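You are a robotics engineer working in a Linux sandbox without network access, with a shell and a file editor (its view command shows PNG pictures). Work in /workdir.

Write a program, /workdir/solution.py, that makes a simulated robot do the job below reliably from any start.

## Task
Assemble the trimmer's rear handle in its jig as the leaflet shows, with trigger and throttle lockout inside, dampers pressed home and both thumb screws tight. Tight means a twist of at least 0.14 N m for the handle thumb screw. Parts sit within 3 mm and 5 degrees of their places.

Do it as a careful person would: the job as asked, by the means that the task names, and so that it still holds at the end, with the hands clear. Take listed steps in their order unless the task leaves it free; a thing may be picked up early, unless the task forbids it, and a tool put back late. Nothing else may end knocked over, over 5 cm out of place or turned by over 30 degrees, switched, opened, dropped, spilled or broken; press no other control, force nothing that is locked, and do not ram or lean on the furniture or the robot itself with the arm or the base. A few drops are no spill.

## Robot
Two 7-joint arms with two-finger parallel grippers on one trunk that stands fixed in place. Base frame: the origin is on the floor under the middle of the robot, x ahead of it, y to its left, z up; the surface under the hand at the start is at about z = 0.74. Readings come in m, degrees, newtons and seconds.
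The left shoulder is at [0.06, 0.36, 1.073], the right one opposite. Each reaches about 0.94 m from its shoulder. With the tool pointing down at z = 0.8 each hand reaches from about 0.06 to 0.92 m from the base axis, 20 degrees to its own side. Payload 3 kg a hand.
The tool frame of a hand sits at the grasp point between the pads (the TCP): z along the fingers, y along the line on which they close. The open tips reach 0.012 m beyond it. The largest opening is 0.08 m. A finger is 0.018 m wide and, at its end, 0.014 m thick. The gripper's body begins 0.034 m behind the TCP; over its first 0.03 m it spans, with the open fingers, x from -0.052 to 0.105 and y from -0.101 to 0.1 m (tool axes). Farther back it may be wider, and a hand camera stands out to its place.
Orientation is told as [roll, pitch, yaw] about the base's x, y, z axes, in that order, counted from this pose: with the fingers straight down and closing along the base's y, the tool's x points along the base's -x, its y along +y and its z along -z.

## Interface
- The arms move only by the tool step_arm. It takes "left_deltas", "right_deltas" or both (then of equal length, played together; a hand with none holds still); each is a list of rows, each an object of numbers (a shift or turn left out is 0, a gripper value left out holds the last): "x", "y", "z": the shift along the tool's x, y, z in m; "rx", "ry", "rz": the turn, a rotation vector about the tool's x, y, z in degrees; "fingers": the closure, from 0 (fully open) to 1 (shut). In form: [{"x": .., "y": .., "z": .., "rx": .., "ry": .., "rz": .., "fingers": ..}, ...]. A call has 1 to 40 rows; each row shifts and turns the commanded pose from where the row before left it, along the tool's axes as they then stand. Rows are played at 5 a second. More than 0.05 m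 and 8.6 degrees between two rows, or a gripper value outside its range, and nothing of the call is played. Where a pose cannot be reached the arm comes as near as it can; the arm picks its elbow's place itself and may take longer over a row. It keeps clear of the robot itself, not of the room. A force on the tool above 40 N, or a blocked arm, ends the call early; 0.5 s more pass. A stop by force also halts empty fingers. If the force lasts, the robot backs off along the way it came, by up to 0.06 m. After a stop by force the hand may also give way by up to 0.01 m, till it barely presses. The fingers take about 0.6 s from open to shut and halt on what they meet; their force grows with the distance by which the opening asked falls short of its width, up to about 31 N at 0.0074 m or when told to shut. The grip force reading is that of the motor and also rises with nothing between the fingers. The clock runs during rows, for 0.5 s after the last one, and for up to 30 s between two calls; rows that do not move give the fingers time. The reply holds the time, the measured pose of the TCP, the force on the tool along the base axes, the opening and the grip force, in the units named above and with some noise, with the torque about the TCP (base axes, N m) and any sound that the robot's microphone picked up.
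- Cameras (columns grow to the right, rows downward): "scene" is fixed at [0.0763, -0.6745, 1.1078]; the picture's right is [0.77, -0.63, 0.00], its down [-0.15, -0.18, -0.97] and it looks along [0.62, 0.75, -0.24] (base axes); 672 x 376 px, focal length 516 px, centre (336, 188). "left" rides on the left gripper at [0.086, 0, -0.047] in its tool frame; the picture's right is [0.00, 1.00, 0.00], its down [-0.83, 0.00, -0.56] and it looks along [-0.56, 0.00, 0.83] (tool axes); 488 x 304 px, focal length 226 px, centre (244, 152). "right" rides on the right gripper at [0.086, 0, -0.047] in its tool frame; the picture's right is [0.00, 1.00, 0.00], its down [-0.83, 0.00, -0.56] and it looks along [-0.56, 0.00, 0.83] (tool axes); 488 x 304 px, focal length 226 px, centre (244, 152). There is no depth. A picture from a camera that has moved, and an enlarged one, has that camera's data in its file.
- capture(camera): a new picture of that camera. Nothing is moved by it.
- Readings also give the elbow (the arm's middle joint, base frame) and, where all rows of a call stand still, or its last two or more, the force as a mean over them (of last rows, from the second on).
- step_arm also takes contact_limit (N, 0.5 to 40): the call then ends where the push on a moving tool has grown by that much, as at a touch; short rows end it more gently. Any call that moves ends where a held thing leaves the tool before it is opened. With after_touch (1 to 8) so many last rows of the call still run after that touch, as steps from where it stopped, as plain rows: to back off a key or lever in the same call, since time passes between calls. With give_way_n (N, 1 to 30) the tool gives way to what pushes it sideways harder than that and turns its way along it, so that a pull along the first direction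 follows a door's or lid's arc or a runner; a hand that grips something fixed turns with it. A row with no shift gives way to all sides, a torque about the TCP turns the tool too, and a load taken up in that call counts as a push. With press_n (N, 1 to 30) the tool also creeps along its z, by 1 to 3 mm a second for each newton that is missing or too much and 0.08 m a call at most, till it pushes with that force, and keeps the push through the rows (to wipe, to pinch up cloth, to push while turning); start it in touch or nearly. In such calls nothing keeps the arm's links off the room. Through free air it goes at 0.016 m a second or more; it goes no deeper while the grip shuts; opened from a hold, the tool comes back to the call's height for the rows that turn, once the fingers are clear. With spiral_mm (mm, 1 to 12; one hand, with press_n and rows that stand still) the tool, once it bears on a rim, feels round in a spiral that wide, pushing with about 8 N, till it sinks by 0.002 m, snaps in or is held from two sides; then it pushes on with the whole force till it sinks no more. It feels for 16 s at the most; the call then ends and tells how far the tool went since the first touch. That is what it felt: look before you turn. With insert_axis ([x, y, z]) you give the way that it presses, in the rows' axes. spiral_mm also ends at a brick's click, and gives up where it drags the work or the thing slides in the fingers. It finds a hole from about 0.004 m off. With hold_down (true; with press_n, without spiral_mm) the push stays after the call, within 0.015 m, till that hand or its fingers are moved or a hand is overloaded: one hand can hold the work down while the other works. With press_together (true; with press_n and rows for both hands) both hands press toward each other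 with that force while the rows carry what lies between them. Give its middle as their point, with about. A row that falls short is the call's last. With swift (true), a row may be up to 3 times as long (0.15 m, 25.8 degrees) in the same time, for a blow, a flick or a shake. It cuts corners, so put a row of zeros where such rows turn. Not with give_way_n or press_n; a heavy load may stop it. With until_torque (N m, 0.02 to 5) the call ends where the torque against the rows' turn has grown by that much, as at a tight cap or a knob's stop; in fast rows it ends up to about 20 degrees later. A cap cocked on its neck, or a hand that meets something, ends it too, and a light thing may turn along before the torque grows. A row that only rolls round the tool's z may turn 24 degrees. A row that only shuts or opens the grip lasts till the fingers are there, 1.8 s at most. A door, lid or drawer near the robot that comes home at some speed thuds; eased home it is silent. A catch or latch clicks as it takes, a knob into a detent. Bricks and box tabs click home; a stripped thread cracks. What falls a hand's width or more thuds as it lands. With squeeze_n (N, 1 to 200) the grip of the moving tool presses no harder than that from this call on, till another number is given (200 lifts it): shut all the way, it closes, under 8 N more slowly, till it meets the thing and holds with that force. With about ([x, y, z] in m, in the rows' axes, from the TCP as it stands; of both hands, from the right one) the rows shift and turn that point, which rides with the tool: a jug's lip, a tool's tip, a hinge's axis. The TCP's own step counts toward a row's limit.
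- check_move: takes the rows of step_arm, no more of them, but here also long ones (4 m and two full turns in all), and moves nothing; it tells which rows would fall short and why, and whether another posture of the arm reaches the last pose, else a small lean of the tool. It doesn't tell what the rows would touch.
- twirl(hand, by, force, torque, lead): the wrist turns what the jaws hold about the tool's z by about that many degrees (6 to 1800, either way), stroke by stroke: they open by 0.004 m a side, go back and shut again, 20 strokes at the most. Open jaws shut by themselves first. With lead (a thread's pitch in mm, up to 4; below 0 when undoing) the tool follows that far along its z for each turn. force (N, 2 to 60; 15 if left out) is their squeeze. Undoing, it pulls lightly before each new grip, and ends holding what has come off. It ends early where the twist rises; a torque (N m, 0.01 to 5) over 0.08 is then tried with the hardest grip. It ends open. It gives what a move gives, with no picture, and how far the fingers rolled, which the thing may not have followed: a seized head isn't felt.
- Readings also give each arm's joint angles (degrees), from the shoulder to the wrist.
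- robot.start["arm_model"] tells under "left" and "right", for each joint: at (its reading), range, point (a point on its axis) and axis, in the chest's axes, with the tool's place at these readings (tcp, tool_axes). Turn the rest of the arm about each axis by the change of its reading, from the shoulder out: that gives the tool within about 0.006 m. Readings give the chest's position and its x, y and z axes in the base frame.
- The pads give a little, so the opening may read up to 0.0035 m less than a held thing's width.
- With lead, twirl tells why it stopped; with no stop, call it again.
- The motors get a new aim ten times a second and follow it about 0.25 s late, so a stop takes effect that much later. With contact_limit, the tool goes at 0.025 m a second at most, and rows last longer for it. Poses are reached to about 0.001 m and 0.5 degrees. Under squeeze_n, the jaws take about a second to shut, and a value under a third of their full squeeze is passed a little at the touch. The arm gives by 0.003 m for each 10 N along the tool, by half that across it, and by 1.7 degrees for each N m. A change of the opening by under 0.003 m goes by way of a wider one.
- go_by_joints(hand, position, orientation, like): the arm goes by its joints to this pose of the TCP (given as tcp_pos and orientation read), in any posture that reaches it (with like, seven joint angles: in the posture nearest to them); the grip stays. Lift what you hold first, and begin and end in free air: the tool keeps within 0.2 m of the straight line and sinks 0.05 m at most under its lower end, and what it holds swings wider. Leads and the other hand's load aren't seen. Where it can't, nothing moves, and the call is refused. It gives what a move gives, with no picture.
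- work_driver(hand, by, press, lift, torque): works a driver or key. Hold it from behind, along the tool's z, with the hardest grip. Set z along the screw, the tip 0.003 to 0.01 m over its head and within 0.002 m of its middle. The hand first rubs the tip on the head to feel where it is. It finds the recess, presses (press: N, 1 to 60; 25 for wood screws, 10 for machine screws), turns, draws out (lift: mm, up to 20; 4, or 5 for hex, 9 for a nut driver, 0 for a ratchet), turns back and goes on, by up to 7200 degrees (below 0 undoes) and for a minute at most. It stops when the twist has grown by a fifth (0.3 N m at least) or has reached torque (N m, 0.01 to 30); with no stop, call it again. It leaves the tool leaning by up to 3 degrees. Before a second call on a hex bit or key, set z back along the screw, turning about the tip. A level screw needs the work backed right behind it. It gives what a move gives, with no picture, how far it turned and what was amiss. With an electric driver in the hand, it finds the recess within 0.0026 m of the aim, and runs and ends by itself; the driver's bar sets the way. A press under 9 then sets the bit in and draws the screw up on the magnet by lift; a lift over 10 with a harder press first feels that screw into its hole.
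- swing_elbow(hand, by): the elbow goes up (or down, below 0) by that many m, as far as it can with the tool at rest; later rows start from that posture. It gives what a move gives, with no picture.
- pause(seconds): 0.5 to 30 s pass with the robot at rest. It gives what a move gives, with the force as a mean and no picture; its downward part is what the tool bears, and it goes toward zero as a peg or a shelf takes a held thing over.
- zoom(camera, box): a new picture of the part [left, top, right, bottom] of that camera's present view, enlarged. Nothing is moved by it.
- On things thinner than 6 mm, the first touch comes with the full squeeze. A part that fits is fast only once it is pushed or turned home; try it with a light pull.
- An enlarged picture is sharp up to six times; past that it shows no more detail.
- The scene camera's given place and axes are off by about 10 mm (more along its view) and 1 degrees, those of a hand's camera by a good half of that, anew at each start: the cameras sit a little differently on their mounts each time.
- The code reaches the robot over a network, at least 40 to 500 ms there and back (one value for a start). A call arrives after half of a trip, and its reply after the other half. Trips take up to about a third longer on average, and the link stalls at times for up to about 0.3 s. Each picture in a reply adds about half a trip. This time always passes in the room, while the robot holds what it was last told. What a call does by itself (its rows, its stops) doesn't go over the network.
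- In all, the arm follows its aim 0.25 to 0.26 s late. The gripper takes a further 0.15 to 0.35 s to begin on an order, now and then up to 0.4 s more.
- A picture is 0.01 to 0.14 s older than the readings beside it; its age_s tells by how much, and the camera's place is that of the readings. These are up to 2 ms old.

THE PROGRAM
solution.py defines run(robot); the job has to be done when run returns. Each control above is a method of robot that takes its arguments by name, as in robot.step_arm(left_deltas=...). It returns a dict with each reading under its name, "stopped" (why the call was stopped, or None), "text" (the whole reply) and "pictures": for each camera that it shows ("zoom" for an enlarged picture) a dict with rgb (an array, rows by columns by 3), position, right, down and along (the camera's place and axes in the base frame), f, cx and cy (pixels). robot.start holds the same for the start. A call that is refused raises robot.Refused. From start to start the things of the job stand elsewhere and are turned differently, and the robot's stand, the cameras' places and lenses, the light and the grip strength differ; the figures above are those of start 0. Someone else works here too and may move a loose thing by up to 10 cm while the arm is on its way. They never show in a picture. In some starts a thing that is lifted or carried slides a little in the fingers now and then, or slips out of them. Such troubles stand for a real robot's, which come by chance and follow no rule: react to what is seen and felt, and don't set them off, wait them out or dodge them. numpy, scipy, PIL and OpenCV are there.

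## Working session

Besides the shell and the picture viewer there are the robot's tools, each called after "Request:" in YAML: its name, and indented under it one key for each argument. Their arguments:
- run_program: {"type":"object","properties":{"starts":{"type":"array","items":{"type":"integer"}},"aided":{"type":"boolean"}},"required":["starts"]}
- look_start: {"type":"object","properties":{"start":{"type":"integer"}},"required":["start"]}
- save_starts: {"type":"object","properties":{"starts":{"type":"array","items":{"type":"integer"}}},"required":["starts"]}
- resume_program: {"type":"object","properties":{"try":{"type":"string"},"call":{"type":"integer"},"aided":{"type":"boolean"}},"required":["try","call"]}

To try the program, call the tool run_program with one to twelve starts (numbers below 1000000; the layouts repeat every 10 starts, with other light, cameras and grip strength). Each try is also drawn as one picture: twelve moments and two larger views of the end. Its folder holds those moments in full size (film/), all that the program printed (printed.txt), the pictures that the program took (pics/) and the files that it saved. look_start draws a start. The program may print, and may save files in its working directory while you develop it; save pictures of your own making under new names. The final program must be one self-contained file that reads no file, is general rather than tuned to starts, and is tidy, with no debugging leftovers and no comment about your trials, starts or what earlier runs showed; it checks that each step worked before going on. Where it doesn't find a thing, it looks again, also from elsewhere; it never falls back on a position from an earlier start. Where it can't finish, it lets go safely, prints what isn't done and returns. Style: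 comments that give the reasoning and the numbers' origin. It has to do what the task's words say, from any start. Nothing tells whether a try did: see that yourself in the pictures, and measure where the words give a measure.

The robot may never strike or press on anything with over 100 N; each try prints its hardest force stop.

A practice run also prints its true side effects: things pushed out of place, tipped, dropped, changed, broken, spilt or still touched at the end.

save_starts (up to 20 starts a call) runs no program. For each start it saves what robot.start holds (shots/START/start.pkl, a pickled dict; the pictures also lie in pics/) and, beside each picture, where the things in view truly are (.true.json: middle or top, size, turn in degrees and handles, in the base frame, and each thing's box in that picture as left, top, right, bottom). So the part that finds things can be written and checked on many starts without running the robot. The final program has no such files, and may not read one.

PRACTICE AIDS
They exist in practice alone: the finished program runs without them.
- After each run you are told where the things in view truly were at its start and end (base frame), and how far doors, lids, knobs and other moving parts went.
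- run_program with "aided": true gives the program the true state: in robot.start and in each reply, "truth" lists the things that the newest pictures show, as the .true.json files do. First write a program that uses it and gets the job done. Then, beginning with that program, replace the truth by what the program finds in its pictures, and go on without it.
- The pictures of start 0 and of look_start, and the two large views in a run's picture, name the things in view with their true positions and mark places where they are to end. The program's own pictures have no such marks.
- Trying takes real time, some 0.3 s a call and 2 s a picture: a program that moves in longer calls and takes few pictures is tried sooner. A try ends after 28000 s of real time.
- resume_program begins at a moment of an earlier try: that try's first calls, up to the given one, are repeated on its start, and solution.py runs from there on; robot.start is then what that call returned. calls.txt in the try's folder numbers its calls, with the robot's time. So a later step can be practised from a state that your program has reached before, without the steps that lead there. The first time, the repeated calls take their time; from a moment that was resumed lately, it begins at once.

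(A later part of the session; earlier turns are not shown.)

```bash
cd /workdir; cat src/d_arm.py; cat dev/build.sh dev/mk_drop.sh; ls dev
```

```text
# ---------------------------------------------------------------- moving

FINGERS_DOWN = np.diag([-1.0, 1.0, -1.0, 1.0])
TABLE = 740.0
CRUISE = TABLE + 100  # the TCP's least height on the way: what it holds then clears the bench's tallest things


def note(*things):
    print(*things)


class Trouble(Exception):
    """A step did not go as planned; the job decides whether to try it again."""


class Missing(Exception):
    """The job can't be finished."""


def hand(x, y, z, yaw=0.0, pitch=0.0):
    """A tool pose. A positive pitch raises the camera's side and points the fingers that way."""
    return frame(x, y, z, yaw, pitch) @ FINGERS_DOWN


def pitch_of(tool):
    return math.degrees(math.atan2(tool[2, 0], -tool[2, 2]))


class Link:
    """The robot and its latest reply."""

    def __init__(self, robot):
        self.robot, self.reply, self.heard = robot, robot.start, ""

    def call(self, control, **arguments):
        try:
            reply = getattr(self.robot, control)(**arguments)
        except self.robot.Refused as refusal:
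            raise Trouble(f"{control} was refused: {refusal}") from refusal
        self.heard += str(reply.get("heard") or "")
        if "time_s" in reply:  # a picture comes without readings
            self.reply = reply
        return reply


class Arm:
    def __init__(self, link, side):
        self.link, self.side = link, side
        self.sign = 1 if side == "left" else -1
        self.shoulder = np.array([60.0, 360.0 * self.sign, 1073.0])
        self.mount = np.eye(4)  # the true camera in the frame of the told one
        self.offset = np.zeros(3)  # the told camera places are shifted so far against the tool's readings
        self.calibrated, self.table_colour = False, None
        self.held_width = None  # the opening's reading while a part is held
        self.cramped = False  # whether a move has fallen short since the posture was last set
        self.room = Heights(leaflet_from(915))  # until the bench is mapped: the nearest that the leaflet may stand

    def read(self, name):
        return self.link.reply[f"{self.side}_{name}"]

    @property
    def pose(self):
        pose = frame(*(1000 * np.array(self.read("tcp_pos"))))
        pose[:3, :3] = Rotation.from_euler("xyz", self.read("orientation"), degrees=True).as_matrix()
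        return pose @ FINGERS_DOWN

    @property
    def opening(self):
        return 1000 * self.read("opening")

    def stretch(self, tools):
        """The wrist's distance from the shoulder, 719 mm at the most by the arm's model: the wrist lies
        207 mm behind the TCP and 88 mm off the tool's axis."""
        axis = tools[..., :3, 2]
        flange = tools[..., :3, 3] - 207 * axis - self.shoulder
        along = (flange * axis).sum(-1)
        return np.hypot(np.linalg.norm(flange - along[..., None] * axis, axis=-1) - 88, along)

    def twist(self, tools):
        """The last joint's turn from the middle of its range, which ends 164 degrees either way."""
        bearing = np.arctan2(tools[..., 1, 3] - self.shoulder[1], tools[..., 0, 3] - self.shoulder[0])
        return wrap(np.degrees(np.arctan2(-tools[..., 0, 1], tools[..., 1, 1]) - bearing) + 45 * self.sign)

    def reaches(self, tools):
        return (self.stretch(tools) < 713) & (np.abs(self.twist(tools)) < 152)

    def rows(self, poses, step=45.0):
        """Rows that lead in straight lines from the present pose through these."""
        rows, now = [], self.pose
        for pose in poses:
            change = as_six(inv(now) @ pose)
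            count = int(max(np.linalg.norm(change[:3]) / step, np.linalg.norm(change[3:]) / 8)) + 1
            for k in range(count):
                shift = nudge(change * k / count)[:3, :3].T @ change[:3] / count / 1000
                rows.append(dict(zip(("x", "y", "z", "rx", "ry", "rz"), map(float, [*shift, *change[3:] / count]))))
            now = pose
        return rows

    def play(self, rows, **options):
        """Plays the rows; returns why they stopped early, or None."""
        for start in range(0, len(rows), 40):
            reply = self.link.call("step_arm", **{f"{self.side}_deltas": rows[start:start + 40]}, **options)
            if self.held_width and self.opening < min(self.held_width / 2, 6):
                self.held_width = None
                raise Trouble("the part has slipped out of the fingers")
            if reply["stopped"]:
                return reply["stopped"]
        return None

    def miss(self, pose):
        """How far the tool is from the pose: the shift along the base's axes, and the angle."""
        return pose[:3, 3] - self.pose[:3, 3], np.linalg.norm(as_six(inv(self.pose) @ pose)[3:])

    def move(self, *poses, opening=None, step=45.0):
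        """Moves through free air."""
        for _ in range(3):
            rows = self.rows(poses, step) + [{"z": 0.0}]
            if opening is not None:
                rows[0]["fingers"] = 1 - opening / 80
            stopped = self.play(rows)
            if stopped:
                raise Trouble(f"the {self.side} arm {stopped}")
            shift, angle = self.miss(poses[-1])
            if np.linalg.norm(shift) < 2.5 and angle < 1.5:
                return
            if np.linalg.norm(shift) > 25 or angle > 15:
                break
            poses = poses[-1:]
        self.cramped = True
        raise Trouble(f"the {self.side} arm fell {np.linalg.norm(shift):.0f} mm and {angle:.0f} degrees short")

    def lower(self, goal, limit):
        """Straight down to the goal in short rows; returns whether a touch of that force ended it."""
        stopped = self.play(self.rows([goal], 2.0) + [{"z": 0.0}], contact_limit=limit)
        note('    lower', self.miss(goal)[0], self.read('ft_force'), stopped and stopped[:40], self.link.reply.get('heard'))
        return bool(stopped)

    def press(self, force, **options):
        """Bears straight down with that force."""
        self.play([{"z": 0.0}] * 10, press_n=force, insert_axis=[float(v) for v in -self.pose[2, :3]], **options)
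        note('    pressed', force, options, self.read('ft_force'), self.link.reply.get('heard'), (self.link.reply['stopped'] or '')[28:130])

    def feel(self, touch, force=4):
        """Sets the shut fingertips down where a surface is expected; returns how much lower it is."""
        self.travel(raised(touch, 12), opening=0)
        if not self.lower(raised(touch, -10), 2):
            sunk = np.inf
        else:
            self.press(force)  # after a stop the hand backs off a little, so only now do the tips rest on it
            sunk = self.miss(touch)[0][2]
        self.move(raised(touch, 30))
        note('  felt', sunk)
        return sunk

    def align(self, pose, within, point=(0, 0, 0), tries=12):
        """Brings a point of the tool over its place. The joints stick and slip by about a millimetre,
        but the readings are ten times finer, so part of the miss is made up until it is small."""
        for _ in range(tries):
            shift, angle = self.miss(pose)
            if np.linalg.norm((carry(pose, point) - carry(self.pose, point))[:2]) < within \
                    and abs(shift[2]) < 1 and angle < 0.7:
                return
            self.play(self.rows([self.pose @ nudge(0.6 * as_six(inv(self.pose) @ pose))]))

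    def route(self, goal, load=None):
        """Poses up, across and down to the goal. The turn goes the way the last joint allows, and the
        way is drawn in where it would leave the reach or swing the load (points in the tool's frame)
        out toward the leaflet."""
        start = self.pose
        height = max(start[2, 3], goal[2, 3], CRUISE)
        bearings = [math.degrees(math.atan2(*(pose[:2, 3] - self.shoulder[:2])[::-1])) for pose in (start, goal)]
        turn = self.twist(goal) - self.twist(start) + bearings[1] - bearings[0]
        lean = pitch_of(goal) - pitch_of(start)
        distance = np.linalg.norm(goal[:2, 3] - start[:2, 3])
        if distance < 15 and abs(turn) < 10 and abs(lean) < 5:
            return [goal]
        poses = [raised(start, min(CRUISE, height) - start[2, 3])] if start[2, 3] < CRUISE - 5 else []
        low, high = max(start[2, 3], CRUISE), max(goal[2, 3], CRUISE)
        count = int(max(distance / 42, math.hypot(turn, lean) / 7.5)) + 1
        for share in np.arange(1, count + 1) / count:
            x, y = start[:2, 3] + share * (goal[:2, 3] - start[:2, 3])
            pose = hand(x, y, low + share * (high - low), yaw_of(start) + share * turn, pitch_of(start) + share * lean)
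            if load is not None:
                limit = max(carry(start, load)[:, 0].max(), carry(goal, load)[:, 0].max())
                pose[0, 3] -= max(0.0, carry(pose, load)[:, 0].max() - max(limit, 930))
            while self.stretch(pose) > 714 or pose[0, 3] > 700 and not self.room.clears(pose, 80, 10):
                pose[:2, 3] += 0.005 * (self.shoulder[:2] - pose[:2, 3])
            poses.append(pose)
        return poses + [goal]

    def travel(self, goal, load=None, opening=None):
        """With a load the arm goes at half its pace."""
        joints = np.abs(self.read("joint angles"))
        if load is None and (self.cramped or joints[2] > 70 or joints[4] > 135):
            self.unwind()
        self.move(*self.route(goal, load), opening=opening, step=45.0 if load is None else 22.5)

    def unwind(self):
        """Near the poses where two joints line up, the arm may wind itself toward their stops. High over
        the bench's front edge it is set back to a plain posture: elbow up, third and fifth joint at zero."""
        note('  unwind', self.side, self.read('joint angles'))
        self.cramped, high = False, raised(self.pose, max(0, 980 - self.pose[2, 3]))
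        high[0, 3] = min(high[0, 3], 660)
        self.play(self.rows([raised(self.pose, max(0, CRUISE - self.pose[2, 3])), high]))
        self.link.call("go_by_joints", hand=self.side, position=[0.6, 0.36 * self.sign, 1.0], orientation=[0, 0, 0],
                       like=[0, 10, 0, 120, 0, 50, 0])

    def viewpoint(self, point, turn, pitch, distance):
        """The reachable pose that looks at the point most nearly as asked. turn counts from the arm's
        bearing toward its own side; at 180 the camera is between the hand and the robot."""
        yaw = math.degrees(math.atan2(point[1] - self.shoulder[1], point[0] - self.shoulder[0])) - self.sign * turn
        options = [(abs(more) / 25 + abs(p - pitch) / 12 + (d - distance) / 60, eye_on(point, yaw + more, p, d))
                   for more in range(-90, 91, 15) for p in range(-20, 56, 6) for d in distance + np.arange(0, 181, 30)]
        for _, pose in sorted(options, key=first):
            if self.reaches(pose) and self.stretch(pose) < 705 and pose[2, 3] > CRUISE and self.room.clears(pose, 80, 15):
                return pose
        raise Trouble(f"the {self.side} camera can't be turned on {np.round(point)}")

    def park(self):
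        """Out of the other arm's way and out of the light, but not so near that the upper arm stands upright."""
        goal = hand(520, 620 * self.sign, 950, yaw_of(self.pose))
        goal = hand(*goal[:3, 3], yaw_of(goal) + np.clip(self.twist(goal), -120, 120) - self.twist(goal))
        if np.linalg.norm(self.miss(goal)[0]) > 20:
            self.travel(goal)

    def set_opening(self, opening, **options):
        self.play([{"fingers": float(np.clip(1 - opening / 80, 0, 1))}], **options)

    def look_wide(self, times=2):
        """The whole picture, enlarged so many times."""
        width, height = 488 // times, 304 // times
        return View(self, [(x, y, x + width, y + height) for y in range(0, 304, height) for x in range(0, 488, width)])

    def look(self, points, margin=6.0):
        """A picture enlarged as far as these points, with a margin in mm, still fit into it."""
        told = self.link.robot.start["pictures"][self.side]
        camera = self.pose @ CAMERA @ self.mount
        seen = carry(inv(camera), points)
        pixels = Lens((304, 488), told["f"], (244, 152)).pixels(seen).clip(0, (488, 304))
        low, high = pixels.min(0), pixels.max(0)
        need = (high - low + 2 * margin * told["f"] / np.median(seen[:, 2])) / (61, 38)
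        size = np.clip(np.ceil(need.max()), 1, 8) * np.array([61, 38])
        corner = np.round((low + high - size) / 2).clip(0, (488, 304) - size)
        return View(self, [(*corner, *corner + size)])


def eye_on(point, yaw, pitch, distance):
    """The tool pose whose camera looks straight at the point from that distance."""
    turned = hand(0, 0, 0, yaw, pitch)
    return frame(*(point - carry(turned @ CAMERA, (0, 0, distance)))) @ turned
#!/bin/sh
cd /workdir; cat src/[a-z]_*.py > solution.py
for f in "$@"; do cat dev/$f.py >> solution.py; done
python3 -m py_compile solution.py && wc -l solution.py
#!/bin/sh
# mk_drop.sh "kinds" "modes" seed
/workdir/dev/build.sh rec drop; echo "_KINDS='$1'.split(','); _MODES='$2'.split(','); _SEED=${3:-0}; _TIMES=${4:-1}; _CAP=${5:-600}; _P=${6:-1}; TRIES=max(20,4*_TIMES+8)" >> /workdir/solution.py
cd /workdir; dev/py -c "exec(open(\"/workdir/solution.py\").read())"
V7.pkl
ba.py
ba2.py
base.py
build.sh
cal.py
cal7.npy
calls.py
d.sh
drop.py
e1.py
e10.py
e11.py
e12.py
e13.py
e14.py
e15.py
e16.py
e17.py
e2.py
e3.py
e4.py
e5.py
e6.py
e7.py
e8.py
e9.py
edit.py
geo.py
lib.py
lifts.py
meta_tmp.pkl
mk_drop.sh
n.sh
o1.py
o2.py
o3.py
o4.py
o5.py
py
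rec.py
remeta.py
rs.py
s2.py
s3.py
s4.py
s5.py
s6.py
shape.py
sheet.py
show.py
slips.py
sweep.npy
t1.py
t10.py
t11.py
t12.py
t13.py
t14.py
t15.py
t16.py
t17.py
t18.py
t19.py
t2.py
t20.py
t21.py
t22.py
t23.py
t24.py
t25.py
t26.py
t3.py
t30.py
t31.py
t32.py
t33.py
t34.py
t35.py
t36.py
t37.py
t38.py
t39.py
t4.py
t40.py
t41.py
t42.py
t43.py
t44.py
t45.py
t5.py
t6.py
t7.py
t8.py
t9.py
truth.py
yawgrip.py
```

```bash
cd /workdir; cat src/c_vision.py
```

```text
# ---------------------------------------------------------------- seeing
# Colours are told by log(red / green) and log(blue / green), less those of the table in the same
# picture; that takes out exposure, shadow and the camera's colour cast. Each class is a score of
# those two and of the log brightness, with the scores at which it begins and at which it is sure.

COLOURS = {
    "blue": (lambda a, b, light: b - a, 0.7, 1.3),
    "red": (lambda a, b, light: a, 0.22, 0.6),
    "yellow": (lambda a, b, light: -b - np.maximum(a, -3 * a - 0.3), 0.12, 0.5),
    "brass": (lambda a, b, light: np.exp(light) * (0.35 - b), 0.15, 0.5),
    "grey": (lambda a, b, light: np.minimum(b, 1.2 - b), 0.04, 0.3),
    "dark grey": (lambda a, b, light: np.minimum(b.clip(-0.1, 0.5), 1 + 3.5 * a) - 0.5 * light, 0.1, 0.75),
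    "hole": (lambda a, b, light: -light, 0.6, 2.2),
}


# The hand camera's pose in the tool's frame, from the told places of its pictures.
CAMERA = frame(85.85, 0, -47.4, 0, -34.22) @ frame(yaw=90)


def chroma(rgb):
    logs = np.log(cv2.GaussianBlur(rgb.astype(np.float32), (0, 0), 0.7) + 4)
    return np.dstack([logs[..., 0] - logs[..., 1], logs[..., 2] - logs[..., 1], logs.mean(2)])


def stripes(light, scale):
    """How plainly each place is striped at the spring's pitch of 2 mm (a little less when seen aslant).
    The coil mirrors what is round it, so it has no colour of its own."""
    small = cv2.resize(light, None, fx=4 / scale, fy=4 / scale, interpolation=cv2.INTER_AREA)
    fine = (small - cv2.GaussianBlur(small, (0, 0), 3)).clip(-0.05, 0.05)  # cut, so that one hard edge doesn't count
    u, v = np.mgrid[-20:21, -20:21] / 4
    energy = 0
    for angle in np.radians(np.arange(0, 180, 12)):
        along, across = u * math.cos(angle) + v * math.sin(angle), v * math.cos(angle) - u * math.sin(angle)
        window = np.exp(-(along / 2.2) ** 2 / 2 - across ** 2 / 2)
        waves = [(window / window.sum() * wave(2 * np.pi * along / 1.8)).astype(np.float32) for wave in (np.cos, np.sin)]
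        energy = np.maximum(energy, np.hypot(*[cv2.filter2D(fine, -1, wave) for wave in waves]))
    return (cv2.resize(energy, light.shape[::-1]) - 0.008) / 0.012


class Lens:
    """A pinhole: picture size, focal length and centre."""

    def __init__(self, shape, f, centre):
        self.shape, self.f, self.centre = shape, f, np.asarray(centre, float)

    def pixels(self, points):
        return self.centre + self.f * points[..., :2] / np.maximum(points[..., 2:], 1.0)

    def contains(self, pixels):
        return ((pixels >= 0) & (pixels <= np.array(self.shape[::-1]) - 1)).all(-1)


class View(Lens):
    """A hand camera's picture (one, or a square of tiles) and the pose it was taken from."""

    def __init__(self, arm, boxes):
        self.boxes = [[int(edge) for edge in box] for box in boxes]
        tiles = [arm.link.call("zoom", camera=arm.side, box=box)["pictures"]["zoom"] for box in self.boxes]
        told = tiles[0]
        self.tiles = [chroma(tile["rgb"]) for tile in tiles]
        super().__init__(self.joined(self.tiles).shape[:2], told["f"], (told["cx"] - 0.5, told["cy"] - 0.5))
        self.arm, self.opening, self.told = arm, arm.opening, np.eye(4)
        axes = np.array([told["right"], told["down"], told["along"]], float).T
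        self.told[:3, :3] = Rotation.from_matrix(axes).as_matrix()
        self.told[:3, 3] = 1000 * np.asarray(told["position"])
        self.offset = self.told[:3, 3] - carry(arm.pose, CAMERA[:3, 3])
        self.relative = self.hidden = None
        self.explained = {}  # by colour, where things of that colour are known to be
        self.lid = np.zeros(self.shape, bool)  # where the upper shell's top is

    @staticmethod
    def joined(tiles):
        n = math.isqrt(len(tiles))
        return np.vstack([np.hstack(tiles[k:k + n]) for k in range(0, n * n, n)])

    @property
    def nominal(self):
        return frame(*-self.arm.offset) @ self.told

    @property
    def camera(self):
        return self.nominal @ self.arm.mount

    @property
    def tool(self):
        return self.nominal @ inv(CAMERA)

    def project(self, points):
        return self.pixels(carry(inv(self.camera), points))

    def on_level(self, pixel, z):
        camera = self.camera
        ray = camera[:3, :3] @ np.r_[(np.asarray(pixel) - self.centre) / self.f, 1]
        return camera[:3, 3] + ray * (z - camera[2, 3]) / min(ray[2], -0.05)

    def colours(self):
        """Both chromas and the brightness against the table's; each tile has its own exposure."""
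        if self.relative is None:
            tiles = []
            for tile in self.tiles:
                few = tile[::4, ::4].reshape(-1, 3)
                table = few[np.abs(few[:, :2] - self.arm.table_colour).max(1) < 0.13]
                plenty = len(table) > 0.15 * len(few)
                level = np.median(table, 0) if plenty else np.r_[self.arm.table_colour, np.percentile(few[:, 2], 75)]
                tiles.append(tile - level.astype(np.float32))
            self.relative = self.joined(tiles)
        return cv2.split(self.relative)

    def fingers(self):
        """Where the fingers are in the picture, with a margin that is wide until the camera is calibrated."""
        margin = 0.8 if self.arm.calibrated else 12
        if self.hidden is None or self.hidden[0] != margin:
            bodies = [prism(box(-9.5 - margin, 9.5 + margin, *sorted([side * (self.opening / 2 - margin), side * (
                self.opening / 2 + thick + margin)])), -30, end + margin)
                for side in (-1, 1) for thick, end in ((15.5, 12), (22, -7))]
            self.hidden = margin, Solid(*bodies).mask(self, inv(self.camera) @ self.tool) > 0
        return self.hidden[1]

    def likeness(self, colour):
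        """From 0 to 1, how much each pixel is of that colour; NaN behind the fingers and where it is explained."""
        a, b, light = self.colours()
        if colour == "striped":
            picture = stripes(light, self.scale(self.on_level(self.centre, TABLE + 15)))
        else:
            score, low, high = COLOURS["dark grey" if colour == "knob" else colour]
            picture = (score(a, b, light) - low) / (high - low)
        if colour == "knob" and self.lid.any():  # on the upper shell it shows only by its darker sides
            picture[self.lid] = (np.median(light[self.lid]) - light[self.lid] - 0.15) / 0.4
        picture = picture.clip(0, 1).astype(np.float32)
        picture[self.fingers() | self.explained.get(colour, False)] = np.nan
        return picture

    def scale(self, point):
        return self.f / max(20.0, carry(inv(self.camera), point)[2])


def find_edges(likeness, pixels, normals, reach):
    """Along each normal, the offset of the steepest fall in likeness, and its height (NaN if hidden)."""
    offsets = np.arange(-reach - 2, reach + 3.0)
    profile = sample(likeness, pixels[:, None] + offsets[:, None] * normals[:, None], np.nan)
    fall = (profile[:, :-4] + profile[:, 1:-3] - profile[:, 3:-1] - profile[:, 4:]) / 2
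    hidden = np.isnan(fall[:, reach])
    fall = np.nan_to_num(fall)
    k = np.clip(np.argmax(fall * (1 - 0.4 * (offsets[2:-2] / reach) ** 2), 1), 1, 2 * reach - 1)
    before, peak, after = (fall[np.arange(len(k)), k + j] for j in (-1, 0, 1))
    fine = np.clip(0.5 * (before - after) / np.minimum(before - 2 * peak + after, -1e-6), -1, 1)
    return k - reach + fine, np.where(hidden, np.nan, peak)


def fit(kind, views, in_cameras, spread, reach, trusted=None, heights=None):
    """Moves the part's silhouette onto the edges of its colour.

    in_cameras(x) gives the part's pose in each view's camera; x starts at zero and is expected within
    spread. reach is the first search range in mm. Points that aren't trusted, or that the heights hide,
    are left out. Returns x and the share of the silhouette that then lies on an edge in the worst view.
    """
    # Further unknowns, in pixels: each picture's own shift (0.002 of its focal length, for what the
    # calibration leaves), and last how far a colour's edge lies outside the true one.
    n = len(spread)
    prior = 1 / np.r_[spread, np.repeat([0.002 * view.f for view in views], 2), 0.5] ** 2
    x, steps = np.zeros(len(prior)), 0.01 * np.eye(n)
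    looks = [(k, view, solid, view.likeness(colour)) for k, view in enumerate(views) for solid, colour in kind.looks]
    for halvings in (0, 0.5, 1, 2, 3, 4, 9, 9):
        poses, shifted = in_cameras(x[:n]), [in_cameras(x[:n] + step) for step in steps]
        slopes, misses, ranges, owners, looked = [], [], [], [], np.zeros(len(views))
        for k, view, solid, likeness in looks:
            pose, own = poses[k], slice(n + 2 * k, n + 2 * k + 2)
            points, normals = solid.silhouette(view, pose, int(65 * solid.radius ** 0.5))
            keep = trusted(points) if trusted else np.ones(len(points), bool)
            if heights:
                keep &= heights.in_sight(carry(view.camera @ pose, points), view.camera[:3, 3])
            points, normals = points[keep], normals[keep]
            if not len(points):
                continue
            pixels, seen = view.pixels(carry(pose, points)), carry(pose, points)
            span = int(np.clip(max(reach / 2 ** halvings, 0.5) * view.f / np.median(seen[:, 2]), 3, 60))
            offset, height = find_edges(likeness, pixels + x[own] + x[-1] * normals, normals, span)
            looked[k] += np.isfinite(height).sum()
            good = height > 0.25
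            moved = np.stack([view.pixels(carry(other[k], points)) - pixels for other in shifted], 1) / 0.01
            slope = np.zeros((len(points), len(x)))
            slope[:, :n], slope[:, own], slope[:, -1] = (moved * normals[:, None]).sum(2), normals, 1
            slopes.append(slope[good])
            misses.append(offset[good])
            ranges.append(np.full(good.sum(), span))
            owners += [k] * good.sum()
        if sum(map(len, misses)) < 20:
            return x[:n], 0.0
        slopes, misses, ranges = np.vstack(slopes), np.concatenate(misses), np.concatenate(ranges)
        change = np.zeros(len(x))
        for _ in range(5):
            # Neighbouring points err together, so some twenty of them count as one.
            weights = 0.05 / (0.2 * ranges) ** 2 / (1 + ((misses - slopes @ change) / (0.45 * ranges)) ** 2) ** 2
            weights *= (ranges / 3) ** 1.5
            weighted = slopes.T * weights
            change = np.linalg.solve(weighted @ slopes + np.diag(prior), weighted @ misses - prior * x)
        x += change
    fitting = np.bincount(owners, np.abs(misses - slopes @ change) < 0.6 * ranges, len(views))
    return x[:n], (fitting / np.maximum(looked, 1))[looked >= 0.1 * looked.max()].min()


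class Patch(Lens):
    """A cut-out of a likeness round a point, shrunk to so many px over the solid's radius, in which the
    solid's silhouettes are tried up to roam mm off."""

    def __init__(self, solid, view, likeness, point, roam, size=28):
        self.solid, self.view, self.to_camera, self.pixel = solid, view, inv(view.camera), view.project(point)
        scale = min(view.scale(point), size / solid.radius)
        self.shrink, self.roam = scale / view.scale(point), int(roam * scale) + 1
        half = int(1.45 * solid.radius * scale) + 5
        warp = np.c_[self.shrink * np.eye(2), half + self.roam - self.shrink * self.pixel]
        self.patch = np.nan_to_num(cv2.warpAffine(likeness, warp, (2 * (half + self.roam) + 1,) * 2, borderValue=np.nan), nan=0.3)
        super().__init__((2 * half + 1,) * 2, view.f * self.shrink, (view.centre - self.pixel) * self.shrink + half)

    def places(self, spots):
        """Where in a response the solid has its middle at these spots."""
        return (self.view.project(spots) - self.pixel) * self.shrink + self.roam

    def correlate(self, template):
        return cv2.matchTemplate(self.patch, template.astype(np.float32), cv2.TM_CCORR)

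    def response(self, pose):
        """For each shift of the silhouette, the likeness inside it less that around it."""
        inside = self.solid.mask(self, self.to_camera @ pose)
        around = cv2.dilate(inside, np.ones((3, 3)), iterations=3) - inside
        return self.correlate(inside / max(1, inside.sum()) - around / max(1, around.sum()))


class CoilPatch(Patch):
    """The spring has no outline to speak of, so its turns are matched: a wave that winds round the coil."""
    TURN, ALONG = np.mgrid[0:2 * np.pi:0.05, 0.4:17.8:0.2].reshape(2, -1)
    OUTWARD = np.c_[np.cos(TURN), np.sin(TURN), 0 * TURN]
    SURFACE = COIL * OUTWARD + np.outer(ALONG, (0, 0, 1))
    WAVE = np.exp(1j * (2 * np.pi * ALONG / PITCH - TURN))

    def __init__(self, view, point, roam):
        light, scale = view.colours()[2], view.scale(point)
        fine = (light - cv2.GaussianBlur(light, (0, 0), 0.6 * scale)) * ~view.fingers()
        fine /= np.sqrt(cv2.GaussianBlur(fine ** 2, (0, 0), scale) + 0.02 ** 2)
        super().__init__(SPRING.solid, view, fine, point, roam, 50)

    def response(self, pose):
        """For each shift, the wave's strength in the picture, scaled to match a silhouette's response."""
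        pose = self.to_camera @ pose
        points = carry(pose, self.SURFACE)
        facing = np.maximum(-(points * (self.OUTWARD @ pose[:3, :3].T)).sum(1) / np.linalg.norm(points, axis=1), 0) ** 2
        cells = np.ravel_multi_index(self.pixels(points).round().astype(int).T[::-1], self.shape, mode="clip")
        templates = [np.bincount(cells, wave * facing, np.prod(self.shape)).reshape(self.shape) for wave in (self.WAVE.real, self.WAVE.imag)]
        return 2.5 * np.hypot(*map(self.correlate, templates)) / (facing.sum() + 300)


class EdgePatch(Patch):
    """A screw has the shells' colour, so it is matched by the directions of its edges, on any ground."""

    def __init__(self, view, point, roam):
        edges = edge_directions(view, view.scale(point), 0.4, 0.08) * ~(view.fingers() | view.explained["parts"])[..., None]
        super().__init__(FALLEN_SCREW.solid, view, edges, point, roam, 48)

    def response(self, pose):
        inside = np.zeros(self.shape, np.float32)
        for body in self.solid.bodies:
            corners = np.round(16 * self.pixels(carry(self.to_camera @ pose, body.reshape(-1, 3)))).astype(np.int32)
            cv2.fillConvexPoly(inside, cv2.convexHull(corners), 1, shift=4)
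        dy, dx = np.gradient(cv2.GaussianBlur(inside, (0, 0), 0.7))
        return self.correlate(np.dstack([dx * dx - dy * dy, 2 * dx * dy]) / (dx * dx + dy * dy).sum())


def detect_spring(view, level):
    """The spring's sides mirror the table, so it is found by its top: a grey ring round a dark bore."""
    spacing, top = 0.7, level + SPRING_TOP
    x, y = view.on_level(view.centre, top)[:2]
    extent = min(400, (view.camera[2, 3] - top) * 1.2 * view.shape[1] / 2 / view.f)
    steps = np.arange(-extent, extent, spacing)
    spots = np.stack(np.broadcast_arrays(x + steps[np.abs(steps) < 260, None], y + steps, top), -1)
    a, b, light = view.colours()
    pixels = view.project(spots)
    grey, light = sample(np.where(view.fingers(), 0, np.minimum(b - a, 0.5)), pixels), sample(light, pixels)
    distance = np.hypot(*np.mgrid[-14:15, -14:15]) * spacing

    def mean(picture, inner, outer):
        kernel = ((distance >= inner) & (distance < outer)).astype(np.float32)
        return cv2.filter2D(picture, -1, kernel / kernel.sum())

    # Against table or wood the ring stands out by being grey, against the shell by being light.
    ring_light, ring_grey = mean(light, 4, 5.2), mean(grey, 4, 5.2)
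    standing_out = np.maximum(ring_grey - np.abs(mean(grey, 7.5, 9.8)),
                              np.minimum(ring_grey, 0.3 * (ring_light - mean(light, 7.5, 9.8))))
    score = np.minimum(ring_light - mean(light, 0, 3), standing_out / 0.2)
    peaks = np.argwhere((score > 0.3) & (score == cv2.dilate(score, np.ones((15, 15)))))
    return [(min(1.0, 0.3 + score[i, j] / 2), frame(*spots[i, j, :2], level)) for i, j in peaks]


def detect(kind, view, level):
    """Every place in a wide view where the part may stand on that level, as (score, pose)."""
    if kind is SPRING:
        return detect_spring(view, level)
    likeness = view.likeness(kind.colour)
    blobs = cv2.morphologyEx((likeness > 0.5).astype(np.uint8), cv2.MORPH_CLOSE, np.ones((3, 3)))
    _, _, stats, centres = cv2.connectedComponentsWithStats(blobs)
    solid, found = kind.solid, []
    turns = [frame(yaw=yaw) @ frame(*-solid.middle) for yaw in ([0] if kind.round else range(0, 360, 10))]
    for (_, _, width, height, area), pixel in zip(stats[1:], centres[1:]):
        point = view.on_level(pixel, level + solid.middle[2])
        scale = view.scale(point)
        if 0.12 < area / (np.pi * (solid.radius * scale) ** 2) < 2.5:
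            roam = max(0.4 * solid.radius, max(width, height) / scale / 2 - 0.8 * solid.radius)
            patch = Patch(solid, view, likeness, point, roam)
            (_, score, _, at), turn = max(((cv2.minMaxLoc(patch.response(frame(*point) @ turn)), turn) for turn in turns),
                                          key=lambda tried: tried[0][1])
            if score > 0.45:
                found.append((score, frame(*view.on_level(pixel + (np.array(at) - patch.roam) / patch.shrink, point[2])) @ turn))
    return found


def refine(kind, views, pose, reach=6.0, spread=(5, 5, 1, 0.01, 0.01, 10), axes=np.eye(4), **options):
    """The part's pose fitted to the views, and the share of its silhouette that fits. spread is how
    far the pose may be off along and about these axes, through the part's middle."""
    centre = axes.copy()
    centre[:3, 3] = carry(pose, kind.solid.middle)
    cameras = [inv(view.camera) @ centre for view in views]
    rest = inv(centre) @ pose
    x, share = fit(kind, views, lambda x: [camera @ nudge(x) @ rest for camera in cameras], spread, reach, **options)
    return centre @ nudge(x) @ rest, share


@functools.cache
def attitudes(kind):
    """Poses with the part's middle at the origin, some 18 degrees apart, for every way that it can lie.
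    The upper shell is too wide to topple; it and the spring's turns need finer steps."""
    step, most = {UPPER_SHELL: (8, 16), SPRING: (6, 90), FALLEN_SCREW: (9, 180)}.get(kind, (18, 90 if kind.reversible else 180))
    return [frame(yaw=heading, pitch=lean) @ frame(yaw=spin) @ frame(*-kind.solid.middle)
            for lean in range(0, most + 1, step)
            for heading in np.linspace(0, 360, max(1, round(360 / step * math.sin(math.radians(lean)))), False)
            for spin in range(0, 1 if kind.round else 360, step)]


def contrast(solid, view, colour, pose):
    return Patch(solid, view, view.likeness(colour), carry(pose, solid.middle), 0).response(pose).max()


def matches(patches, point, roam, turns):
    """For each attitude, how well the patches together show it at its best spot near the point, and that pose."""
    spots = point + np.mgrid[-12:13, -12:13, -12:13].reshape(3, -1).T * roam / 12
    places = [patch.places(spots) for patch in patches]
    for turn in turns:
        scores = sum(sample(patch.response(frame(*point) @ turn), at) for patch, at in zip(patches, places))
        yield scores.max() / len(patches), frame(*spots[scores.argmax()]) @ turn


def recognise(kind, views, point, heights):
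    """The pose that best explains close views from several sides, however the part lies near the point,
    and how well it does. The attitudes that suit the first view are tried at every spot of a grid, and the
    best are refined."""
    solid, roam = kind.solid, 8 + 0.5 * kind.solid.radius if kind is not FALLEN_SCREW else 15
    special = {SPRING: CoilPatch, FALLEN_SCREW: EdgePatch}.get(kind)
    patches = [special(view, point, 1.3 * roam) if special
               else Patch(solid, view, view.likeness(kind.colour), point, 1.3 * roam, 20) for view in views]
    turns = sorted(attitudes(kind), key=lambda turn: -patches[0].response(frame(*point) @ turn).max())[:300]
    starts = [(score, pose) for score, pose in matches(patches, point, roam, turns)
              if carry(pose, solid.vertices)[:, 2].min() > heights.grid.min() - 6]
    if special and starts:  # these have no silhouette of one colour, so the same is done in finer steps
        pose = max(starts, key=first)[1]
        middle = carry(pose, solid.middle)
        turns = [frame(*-middle) @ pose @ frame(*solid.middle) @ nudge((0, 0, 0, a, b, 0)) @ frame(*-solid.middle)
                 for a in range(-6, 7, 2) for b in range(-6, 7, 2)]
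        score, pose = max(matches([special(view, middle, 5) for view in views], middle, 3, turns), key=first)
        if kind is FALLEN_SCREW:  # the jig has edges enough to match half of it, but no dark knob
            score += 0.45 * max(contrast(SCREW.solid, view, "knob", pose) for view in views) - 0.1
        return score, pose
    fits = []
    for _, pose in sorted(starts, key=first)[-8:]:
        pose, share = refine(kind, views, pose, 3 + 0.06 * solid.radius, (5, 5, 5, 15, 15, 15), heights=heights)
        score = np.mean([contrast(solid, view, kind.colour, pose) for view in views])
        corners = carry(pose, solid.vertices)
        if corners[:, 2].min() > heights.grid.min() - 3:
            fits.append(((share + score) / 2, pose))
    return max(fits, key=first, default=(0.0, None))


def spring_from_above(views, pose):
    """The upright spring's pose from pictures straight down its bore, and how plainly they show it. Its
    top turn mirrors the ceiling as a white ring; its yaw puts the upper leg's sides and end on edges."""
    steps, yaws = np.arange(-140, 141) / 10, np.arange(0, 360, 0.5)
    spots = carry(pose, np.stack(np.broadcast_arrays(steps, steps[:, None], SPRING_TOP), -1))
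    radius = np.hypot(*np.mgrid[-60:61, -60:61]) / 10
    inside, ring, outside = (((radius > COIL + a) & (radius < COIL + b)).astype(np.float32)
                             for a, b in ((-1.1, -0.6), (-0.4, 0.4), (0.6, 1.1)))
    kernel = ring / ring.sum() - (inside / inside.sum() + outside / outside.sum()) / 2
    # For each of the three edges, a row of points just on the leg and one just beside it.
    along, across = np.linspace(3.2, LEG - 0.3, 8), np.linspace(-0.35, 0.35, 8)
    rows = [[np.broadcast_arrays(COIL + side * (WIRE + off), along) for off in (-0.25, 0.25)] for side in (-1, 1)]
    rows = np.moveaxis(rows + [[np.broadcast_arrays(COIL + across, LEG + off) for off in (-0.3, 0.3)]], 2, -1)
    rows = np.array([rows @ frame(yaw=yaw)[:2, :2].T for yaw in yaws])
    centres, contrasts, evidence = [], [], np.zeros(len(yaws))
    for view in views:
        picture = cv2.GaussianBlur(sample(np.dstack(view.colours()), view.project(spots)), (0, 0), 1)
        _, peak, _, at = cv2.minMaxLoc(cv2.filter2D(picture[..., 1:].sum(2), -1, kernel)[80:-80, 80:-80])
        centres.append(steps[np.add(at, 80)])
        contrasts.append(peak)
        on, beside = np.moveaxis(sample(picture, 10 * (rows + centres[-1] - steps[0])).mean(3) * (2, 2, 1), 2, 0)
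        evidence += np.log(0.04 + np.linalg.norm(on - beside, axis=2)).sum(1)
    return pose @ frame(*np.mean(centres, 0), 0, yaws[np.argmax(evidence)]), min(contrasts)


def edge_directions(view, scale, blur=0.1, faint=0.3):
    """Each pixel's edge direction as a doubled angle, which a change of light or background leaves alone.
    The picture is blurred by so many mm first; an edge of the faint contrast per mm counts half."""
    picture = cv2.GaussianBlur(np.dstack(view.colours()), (0, 0), max(0.7, blur * scale))
    dy, dx = np.gradient(picture * np.float32(scale), axis=(0, 1))
    energy = (dx * dx + dy * dy).sum(2) + faint ** 2
    return np.dstack([(dx * dx - dy * dy).sum(2), 2 * (dx * dy).sum(2)]) / energy[..., None]


def slide(kind, before, after, held):
    """Compares two pictures of a part in the fingers: its shift in mm, and how well it matches unshifted."""
    pose = inv(before.camera) @ before.tool @ held
    scale = before.scale(before.tool[:3, 3])
    roam = int(6 * scale)
    inside = cv2.dilate(kind.solid.mask(before, pose), np.ones((int(scale) | 1,) * 2)) * ~before.fingers()
    old = edge_directions(before, scale) * inside[..., None]
    new = np.pad(edge_directions(after, scale), ((roam, roam), (roam, roam), (0, 0)))
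    scores = cv2.matchTemplate(new, old, cv2.TM_CCORR) / (old * old).sum()
    return (np.array(cv2.minMaxLoc(scores)[3]) - roam) / scale, scores[roam, roam], scores.max()
```

```bash
cd /workdir; cat dev/drop.py; cat dev/rec.py; cat dev/d.sh; dev/d.sh 027
```

```text
# ---- development only: lets parts fall on purpose, to practise the recovery
import random as _rnd
_bring=Job.bring; _DROPS={}; _N=[0]
def bring(self,goal,height):
    hold=self.hold; kind=hold.part.kind; arm=hold.arm
    rng=_rnd.Random(int(1e4*self.link.robot.start['left_tcp_pos'][0])+1000*_N[0]+100000*_SEED)
    _N[0]+=1
    if _DROPS.get(id(hold.part),0)<_TIMES and (kind.name in _KINDS or _KINDS==['all']) and hold.upright and rng.random()<_P:
        _DROPS[id(hold.part)]=_DROPS.get(id(hold.part),0)+1
        mode=rng.choice(_MODES)
        arm.move(raised(arm.pose,24),step=6)
        load=carry(hold.pose,kind.solid.vertices)
        if mode=='lie':
            rest=self.bench.rests(hold.part,self.bench.heights(hold.part))[0]
            p=pitch_of(arm.pose)
            opts=[hand(*rest[:2,3],TABLE+(48 if kind is not SCREW else 55),yaw,p+55 if p<15 else p-50) for yaw in range(0,360,20)]
            arm.travel(rng.choice([o for o in opts if arm.reaches(o) and arm.stretch(o)<690]),load)
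            rows=[{'fingers':0.4}]
        elif mode=='way':
            rows=arm.rows(arm.route(raised(hold.tool_for(goal),height+15),load),22.5)
            k=rng.randrange(min(len(rows)-1,max(2,len(rows)//3)),len(rows)); arm.play(rows[:max(0,k-39)]); rows=rows[max(0,k-39):k+1]; rows[-2]['fingers']=0.2
        else:
            arm.travel(frame(rng.uniform(-8,8),rng.uniform(-8,8),height+rng.uniform(0,15))@hold.tool_for(goal),load); rows=[{'fingers':0.4}]
        arm.play(rows); note('DROPPED',kind.name,mode); arm.play([{'fingers':1.0},{'z':0.}])
    _bring(self,goal,height)
Job.bring=bring
_open=Job.open_steps
_attempt=Job.attempt
def attempt(self,kind,seat):
    if len(_REC[0].log)>_CAP: raise Missing('cap')
    return _attempt(self,kind,seat)
Job.attempt=attempt
_locate=Bench.locate
def locate(self,kind,point):
    if len(_REC[0].log)>_CAP+40: raise Missing('cap')
    return _locate(self,kind,point)
Bench.locate=locate
_search=Bench.search
def search(self,part):
    for n,k,r in _REC[0].log[-12:]:
        if isinstance(r,dict):
            T=r.get('truth',[]); T=T if isinstance(T,list) else T.get('things',T)
            if any(t['centre'][2]<0.5 for t in T): raise Missing('floor')
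    return _search(self,part)
Bench.search=search
def open_steps(self): return [k for k in _open(self) if _TIMES==1 or STEPS[k][0].name in _KINDS or STEPS[k][0].name+'-' in _KINDS]
Job.open_steps=open_steps


# ---- development only: records every reply, view and fit
import pickle as _pk, time as _tm, traceback as _tb, sys as _sys
_run=run; _VIEWS=[]; _FITS=[]; _JOB=[]; _REC=[]
class _Rec:
    def __init__(s,robot): s._r=robot; s.start=robot.start; s.Refused=robot.Refused; s.log=[]
    def __getattr__(s,name):
        def f(**k):
            try: r=getattr(s._r,name)(**k)
            except s._r.Refused as e: s.log.append((name,k,str(e))); raise
            s.log.append((name,k,r)); return r
        return f
_vi=View.__init__
def _vinit(s,arm,tiles):
    _vi(s,arm,tiles); s.id=len(_VIEWS); n=len(_REC[0].log)
    _VIEWS.append((arm.side,list(range(n-len(tiles),n)),_sys._getframe(1 if _sys._getframe(1).f_code.co_name[:4]!='look' else 2).f_code.co_name))
View.__init__=_vinit
_refine=refine
_recog=recognise
def recognise(kind,views,guess,heights):
    n=len(_FITS); out=_recog(kind,views,guess,heights); del _FITS[n:]
    _FITS.append((kind.name,[v.id for v in views],guess,(),{"parts":[(p.kind.name,p.pose,p.lost) for p in _JOB[0].bench.parts]},out[::-1],"recognise")); return out
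def refine(kind,views,pose,*a,**k):
    out=_refine(kind,views,pose,*a,**k)
    _FITS.append((kind.name,[v.id for v in views],pose,a,{},out,_sys._getframe(1).f_code.co_name)); return out
_ji=Job.__init__
def _jinit(s,robot): _ji(s,robot); _JOB.append(s)
Job.__init__=_jinit
def _meta():
    j=_JOB[0]
    return dict(views=_VIEWS,fits=_FITS,jig=j.bench.jig,offsets={a.side:a.offset for a in j.arms},arms={a.side:(a.mount,None,a.table_colour) for a in j.arms},parts=[(p.kind.name,p.pose,p.seat) for p in j.bench.parts],others=j.bench.others,bare=j.bench.bare)
def run(robot):
    rec=_Rec(robot); _REC.append(rec); t=_tm.process_time()
    try: _run(rec)
    except Exception as e: print(repr(e)); note(_tb.format_exc())
    print('calls',len(rec.log),'cpu',round(_tm.process_time()-t,1))
    for n,k,r in rec.log:
        if isinstance(r,dict):
            if n!='zoom': r['pictures']={}
            for p in r.get('pictures',{}).values(): p['rgb']=cv2.imencode('.png',p['rgb'])[1]
    _pk.dump((robot.start,rec.log),open('log.pkl','wb')); _pk.dump(_meta(),open('meta.pkl','wb'))
    open('notes.txt','w').write('\n'.join(_NOTES)+'\n')
_NOTES=[]
def note(*things):
    def s(t):
        if isinstance(t,np.ndarray): return '['+' '.join(f'{v:.2f}'.rstrip('0').rstrip('.') for v in t.ravel())+']'
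        if isinstance(t,(float,np.floating)): return f'{t:.2f}'
        return str(t)
    _NOTES.append(f'{len(_REC[0].log):3d} '+' '.join(map(s,things)))
#!/bin/sh
# d.sh RUN : one line for each drop
for f in /workdir/runs/$1*/notes.txt; do echo "== $f"; grep -E "DROPPED|TROUBLE|located|settled|^ *[0-9]+ plan.*(via|screw)|Error" $f | grep -v "slipped out" | sed -E 's/\.[0-9]+//g; s/ yaw.*//; s/(located|settled|plan|DROPPED) (throttle |return |stop |cable |thumb |upper )?/\1 /' | awk '/DROPPED/{printf "\n%s %s:", $1, $3; next} /located/{printf " L"; next} /settled/{printf " %s%s", $4=="True"?"up":"lean"$8, "("$5","$6","$7")"; next} /plan/{printf " >%s/c%s", $(NF-5), $(NF-3); next} {printf " !%s", $0}' | tr -d '[]' | cut -c1-${2:-260}; echo; done
== /workdir/runs/027_start20/notes.txt

128 guide: L L L L up(687,-166,749)
295 spring: L L lean90(800,6,762) !345 TROUBLE there is no way to take the return spring L lean92(801,7,762) !385 TROUBLE there is no way to take the return spring L lean91(801,6,761)

== /workdir/runs/027_start21/notes.txt

115 damper: L lean89(658,77,749) >12/c16 L up(708,168,749) >0/c14 >0/c13
223 guide: L lean90(708,-196,753) >18/c18 L lean23(694,-179,748) >6/c2 L up(700,-181,749)
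433 spring: L lean88(790,29,762) >172/c26 !480 TROUBLE the fingers met something over the return spring L lean88(790,28,762) !521 TROUBLE there is no way to take the return spring L lean88(790,28,762) !561 TROUBLE there is no way to take the return spring L le

== /workdir/runs/027_start22/notes.txt
 !230 TROUBLE the return spring isn't seen as it was in the fingers L up(620,-96,749)
298 spring: L up(711,-142,749) >0/c4 >0/c3 L up(689,-187,749) !417 TROUBLE the return spring isn't seen as it was in the fingers L up(690,-186,749)
515 trigger: L up(739,-28,750) >0/c8 >0/c8 >0/c11 >0/c10
670 shell: L L L

== /workdir/runs/027_start23/notes.txt

89 damper: L up(767,-276,761)
223 spring: L L lean86(890,-106,744) >158/c29 L up(694,-346,749) !342 TROUBLE the fingers closed to 0 mm on the return spring L up(692,-403,749)
428 trigger: L lean57(766,-178,771) >21/c16 L lean90(766,-181,768) >54/c25 L up(690,-355,749) >0/c6 >0/c6
584 lockout: L up(655,212,749) >0/c6 >0/c6 L lean179(598,176,750) >96/c77 L lean90(666,248,758) >52/c22 L up(690,259,749) >0/c6 >0/c6
788 shell: L L

== /workdir/runs/027_start24/notes.txt

93 damper: L up(743,-202,749)
157 damper: L up(679,-242,749)
212 guide: L lean43(775,-172,762) >14/c11 L up(699,-308,749) !IndexError: list index out of range

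== /workdir/runs/027_start26/notes.txt

186 switch: L up(727,-334,749)
256 spring: L lean90(803,-184,762) !299 TROUBLE there is no way to take the return spring L lean90(803,-184,762) !339 TROUBLE there is no way to take the return spring L lean90(803,-184,762)

== /workdir/runs/027_start27/notes.txt
 L up(904,-337,749) >0/c6 >0/c5 >0/c14 >0/c13 >direct/c0 >direct/c0
426 screw: L L L L L L lean0(770,-322,781) >direct/c0 >direct/c0 >direct/c0
574 screw: L lean177(683,-104,757) >83/c28 L lean78(699,-25,752) >direct/c15 >direct/c0 !678 TROUBLE the thumb screw isn't where it was L lean60(729,17,752) >direct/c7 >direct/c0 !728 TROUBLE the thumb screw isn't where it was L L lean180(648,-109,744) >90/c38

== /workdir/runs/027_start28/notes.txt
 >0/c15 >0/c15
219 spring: L lean88(773,-135,758) >172/c32 !266 TROUBLE the fingers met something over the return spring L lean88(773,-135,758) >160/c35 !310 TROUBLE the fingers met something over the return spring L lean88(773,-136,758) >160/c41 !354 TROUBLE the fingers met

== /workdir/runs/027_start29/notes.txt
 L up(581,-275,749)
191 switch: L up(861,-260,749) !244 TROUBLE the fingers closed to 0 mm on the return spring L up(739,119,749) >0/c9 >0/c8
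303 spring: L up(718,93,749) >0/c10 >0/c9
409 trigger: L lean79(762,-133,771) >26/c14 !435 TROUBLE the right arm stopped in row 3 (right hand): the held thing left the tool; the commanded pose is now the measured one L lean90(766,-117,770) >54/c22 L lean89(714,106,755) >42/c13 L up(699,104,749)
620 shell: L L lean11(799,30,766) >5/c1 L up(698,100,747) >direct/c0 >direct/c0
720 screw: L lean180(803,-151,784) >84/c29 L lean87(700,-269,751) >69/c2 L lean60(699,-269,751) >direct/c7
```

```bash
cd /workdir; tail -30 runs/027_start24/notes.txt | cut -c1-220; ls -la runs/027_start25; cat runs/027_start25/printed.txt; tail -5 runs/027_start25/calls.txt | cut -c1-300
```

```text
393 plan stop switch right direct cost 4.22 pitch 6.00 6.00 yaw -90.00 grip [0 -0.94 24.01] 20.00
396     lower [-0.23 0.75 0.17] [0.2, -0.2, 0.0] None None
397   measured stop switch 2 [806.03 -133.26 759.72 -0 -0 -134.61] change [0.19 -0.64 -0.24] 0.54
399   shut 18.80 29.80 [-0.8, 0.2, 1.7]
400   in hand [-0.51 -0.82 0.15 -0.04 -0.35 -1.85] 0.27
404   hold [0 0] 0.68 0.68 fit [-2.94 -0.04 1.19 0.35 4.71 1.49] 0.67 18.80
406     lower [-0.48 -0.83 -5.73] [-0.3, -0.3, 1.5] stopped in row 6 (right hand): the force None
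410 Traceback (most recent call last):
  File "solution.py", line 2020, in run
    try: _run(rec)
         ~~~~^^^^^
  File "solution.py", line 1980, in run
    job.assemble()
    ~~~~~~~~~~~~^^
  File "solution.py", line 1956, in assemble
    self.attempt(*STEPS[step])
    ~~~~~~~~~~~~^^^^^^^^^^^^^^
  File "solution.py", line 2068, in attempt
    return _attempt(self,kind,seat)
  File "solution.py", line 1919, in attempt
    self.insert(transfer.goal)
    ~~~~~~~~~~~^^^^^^^^^^^^^^^
  File "solution.py", line 1799, in insert
    self.bring(seat, kind.entry + 3)
    ~~~~~~~~~~^^^^^^^^^^^^^^^^^^^^^^
  File "solution.py", line 2058, in bring
    k=rng.randrange(min(len(rows)-1,max(2,len(rows)//3)),len(rows)); arm.play(rows[:max(0,k-39)]); rows=rows[max(0,k-39):k+1]; rows[-2]['fingers']=0.2
                                                                                                                               ~~~~^^^^
IndexError: list index out of range

total 1752
drwxr-xr-x  4 agent agent    4096 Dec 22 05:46 .
drwxr-xr-x 60 agent agent    4096 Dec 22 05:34 ..
-rw-r--r--  1 agent agent    5673 Jan  1  1970 calls.txt
drwxr-xr-x  2 agent agent    4096 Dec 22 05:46 film
-rw-r--r--  1 agent agent 1641754 Jan  1  1970 film.png
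drwxr-xr-x  2 agent agent   12288 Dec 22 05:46 pics
-rw-r--r--  1 agent agent      55 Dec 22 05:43 printed.txt
-rw-r--r--  1 agent agent  113114 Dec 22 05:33 solution.py
Trying again: the part has slipped out of the fingers.
302 460.9 s zoom
303 461.2 s zoom
304 461.5 s zoom
305 461.8 s zoom
306 462.1 s zoom
```

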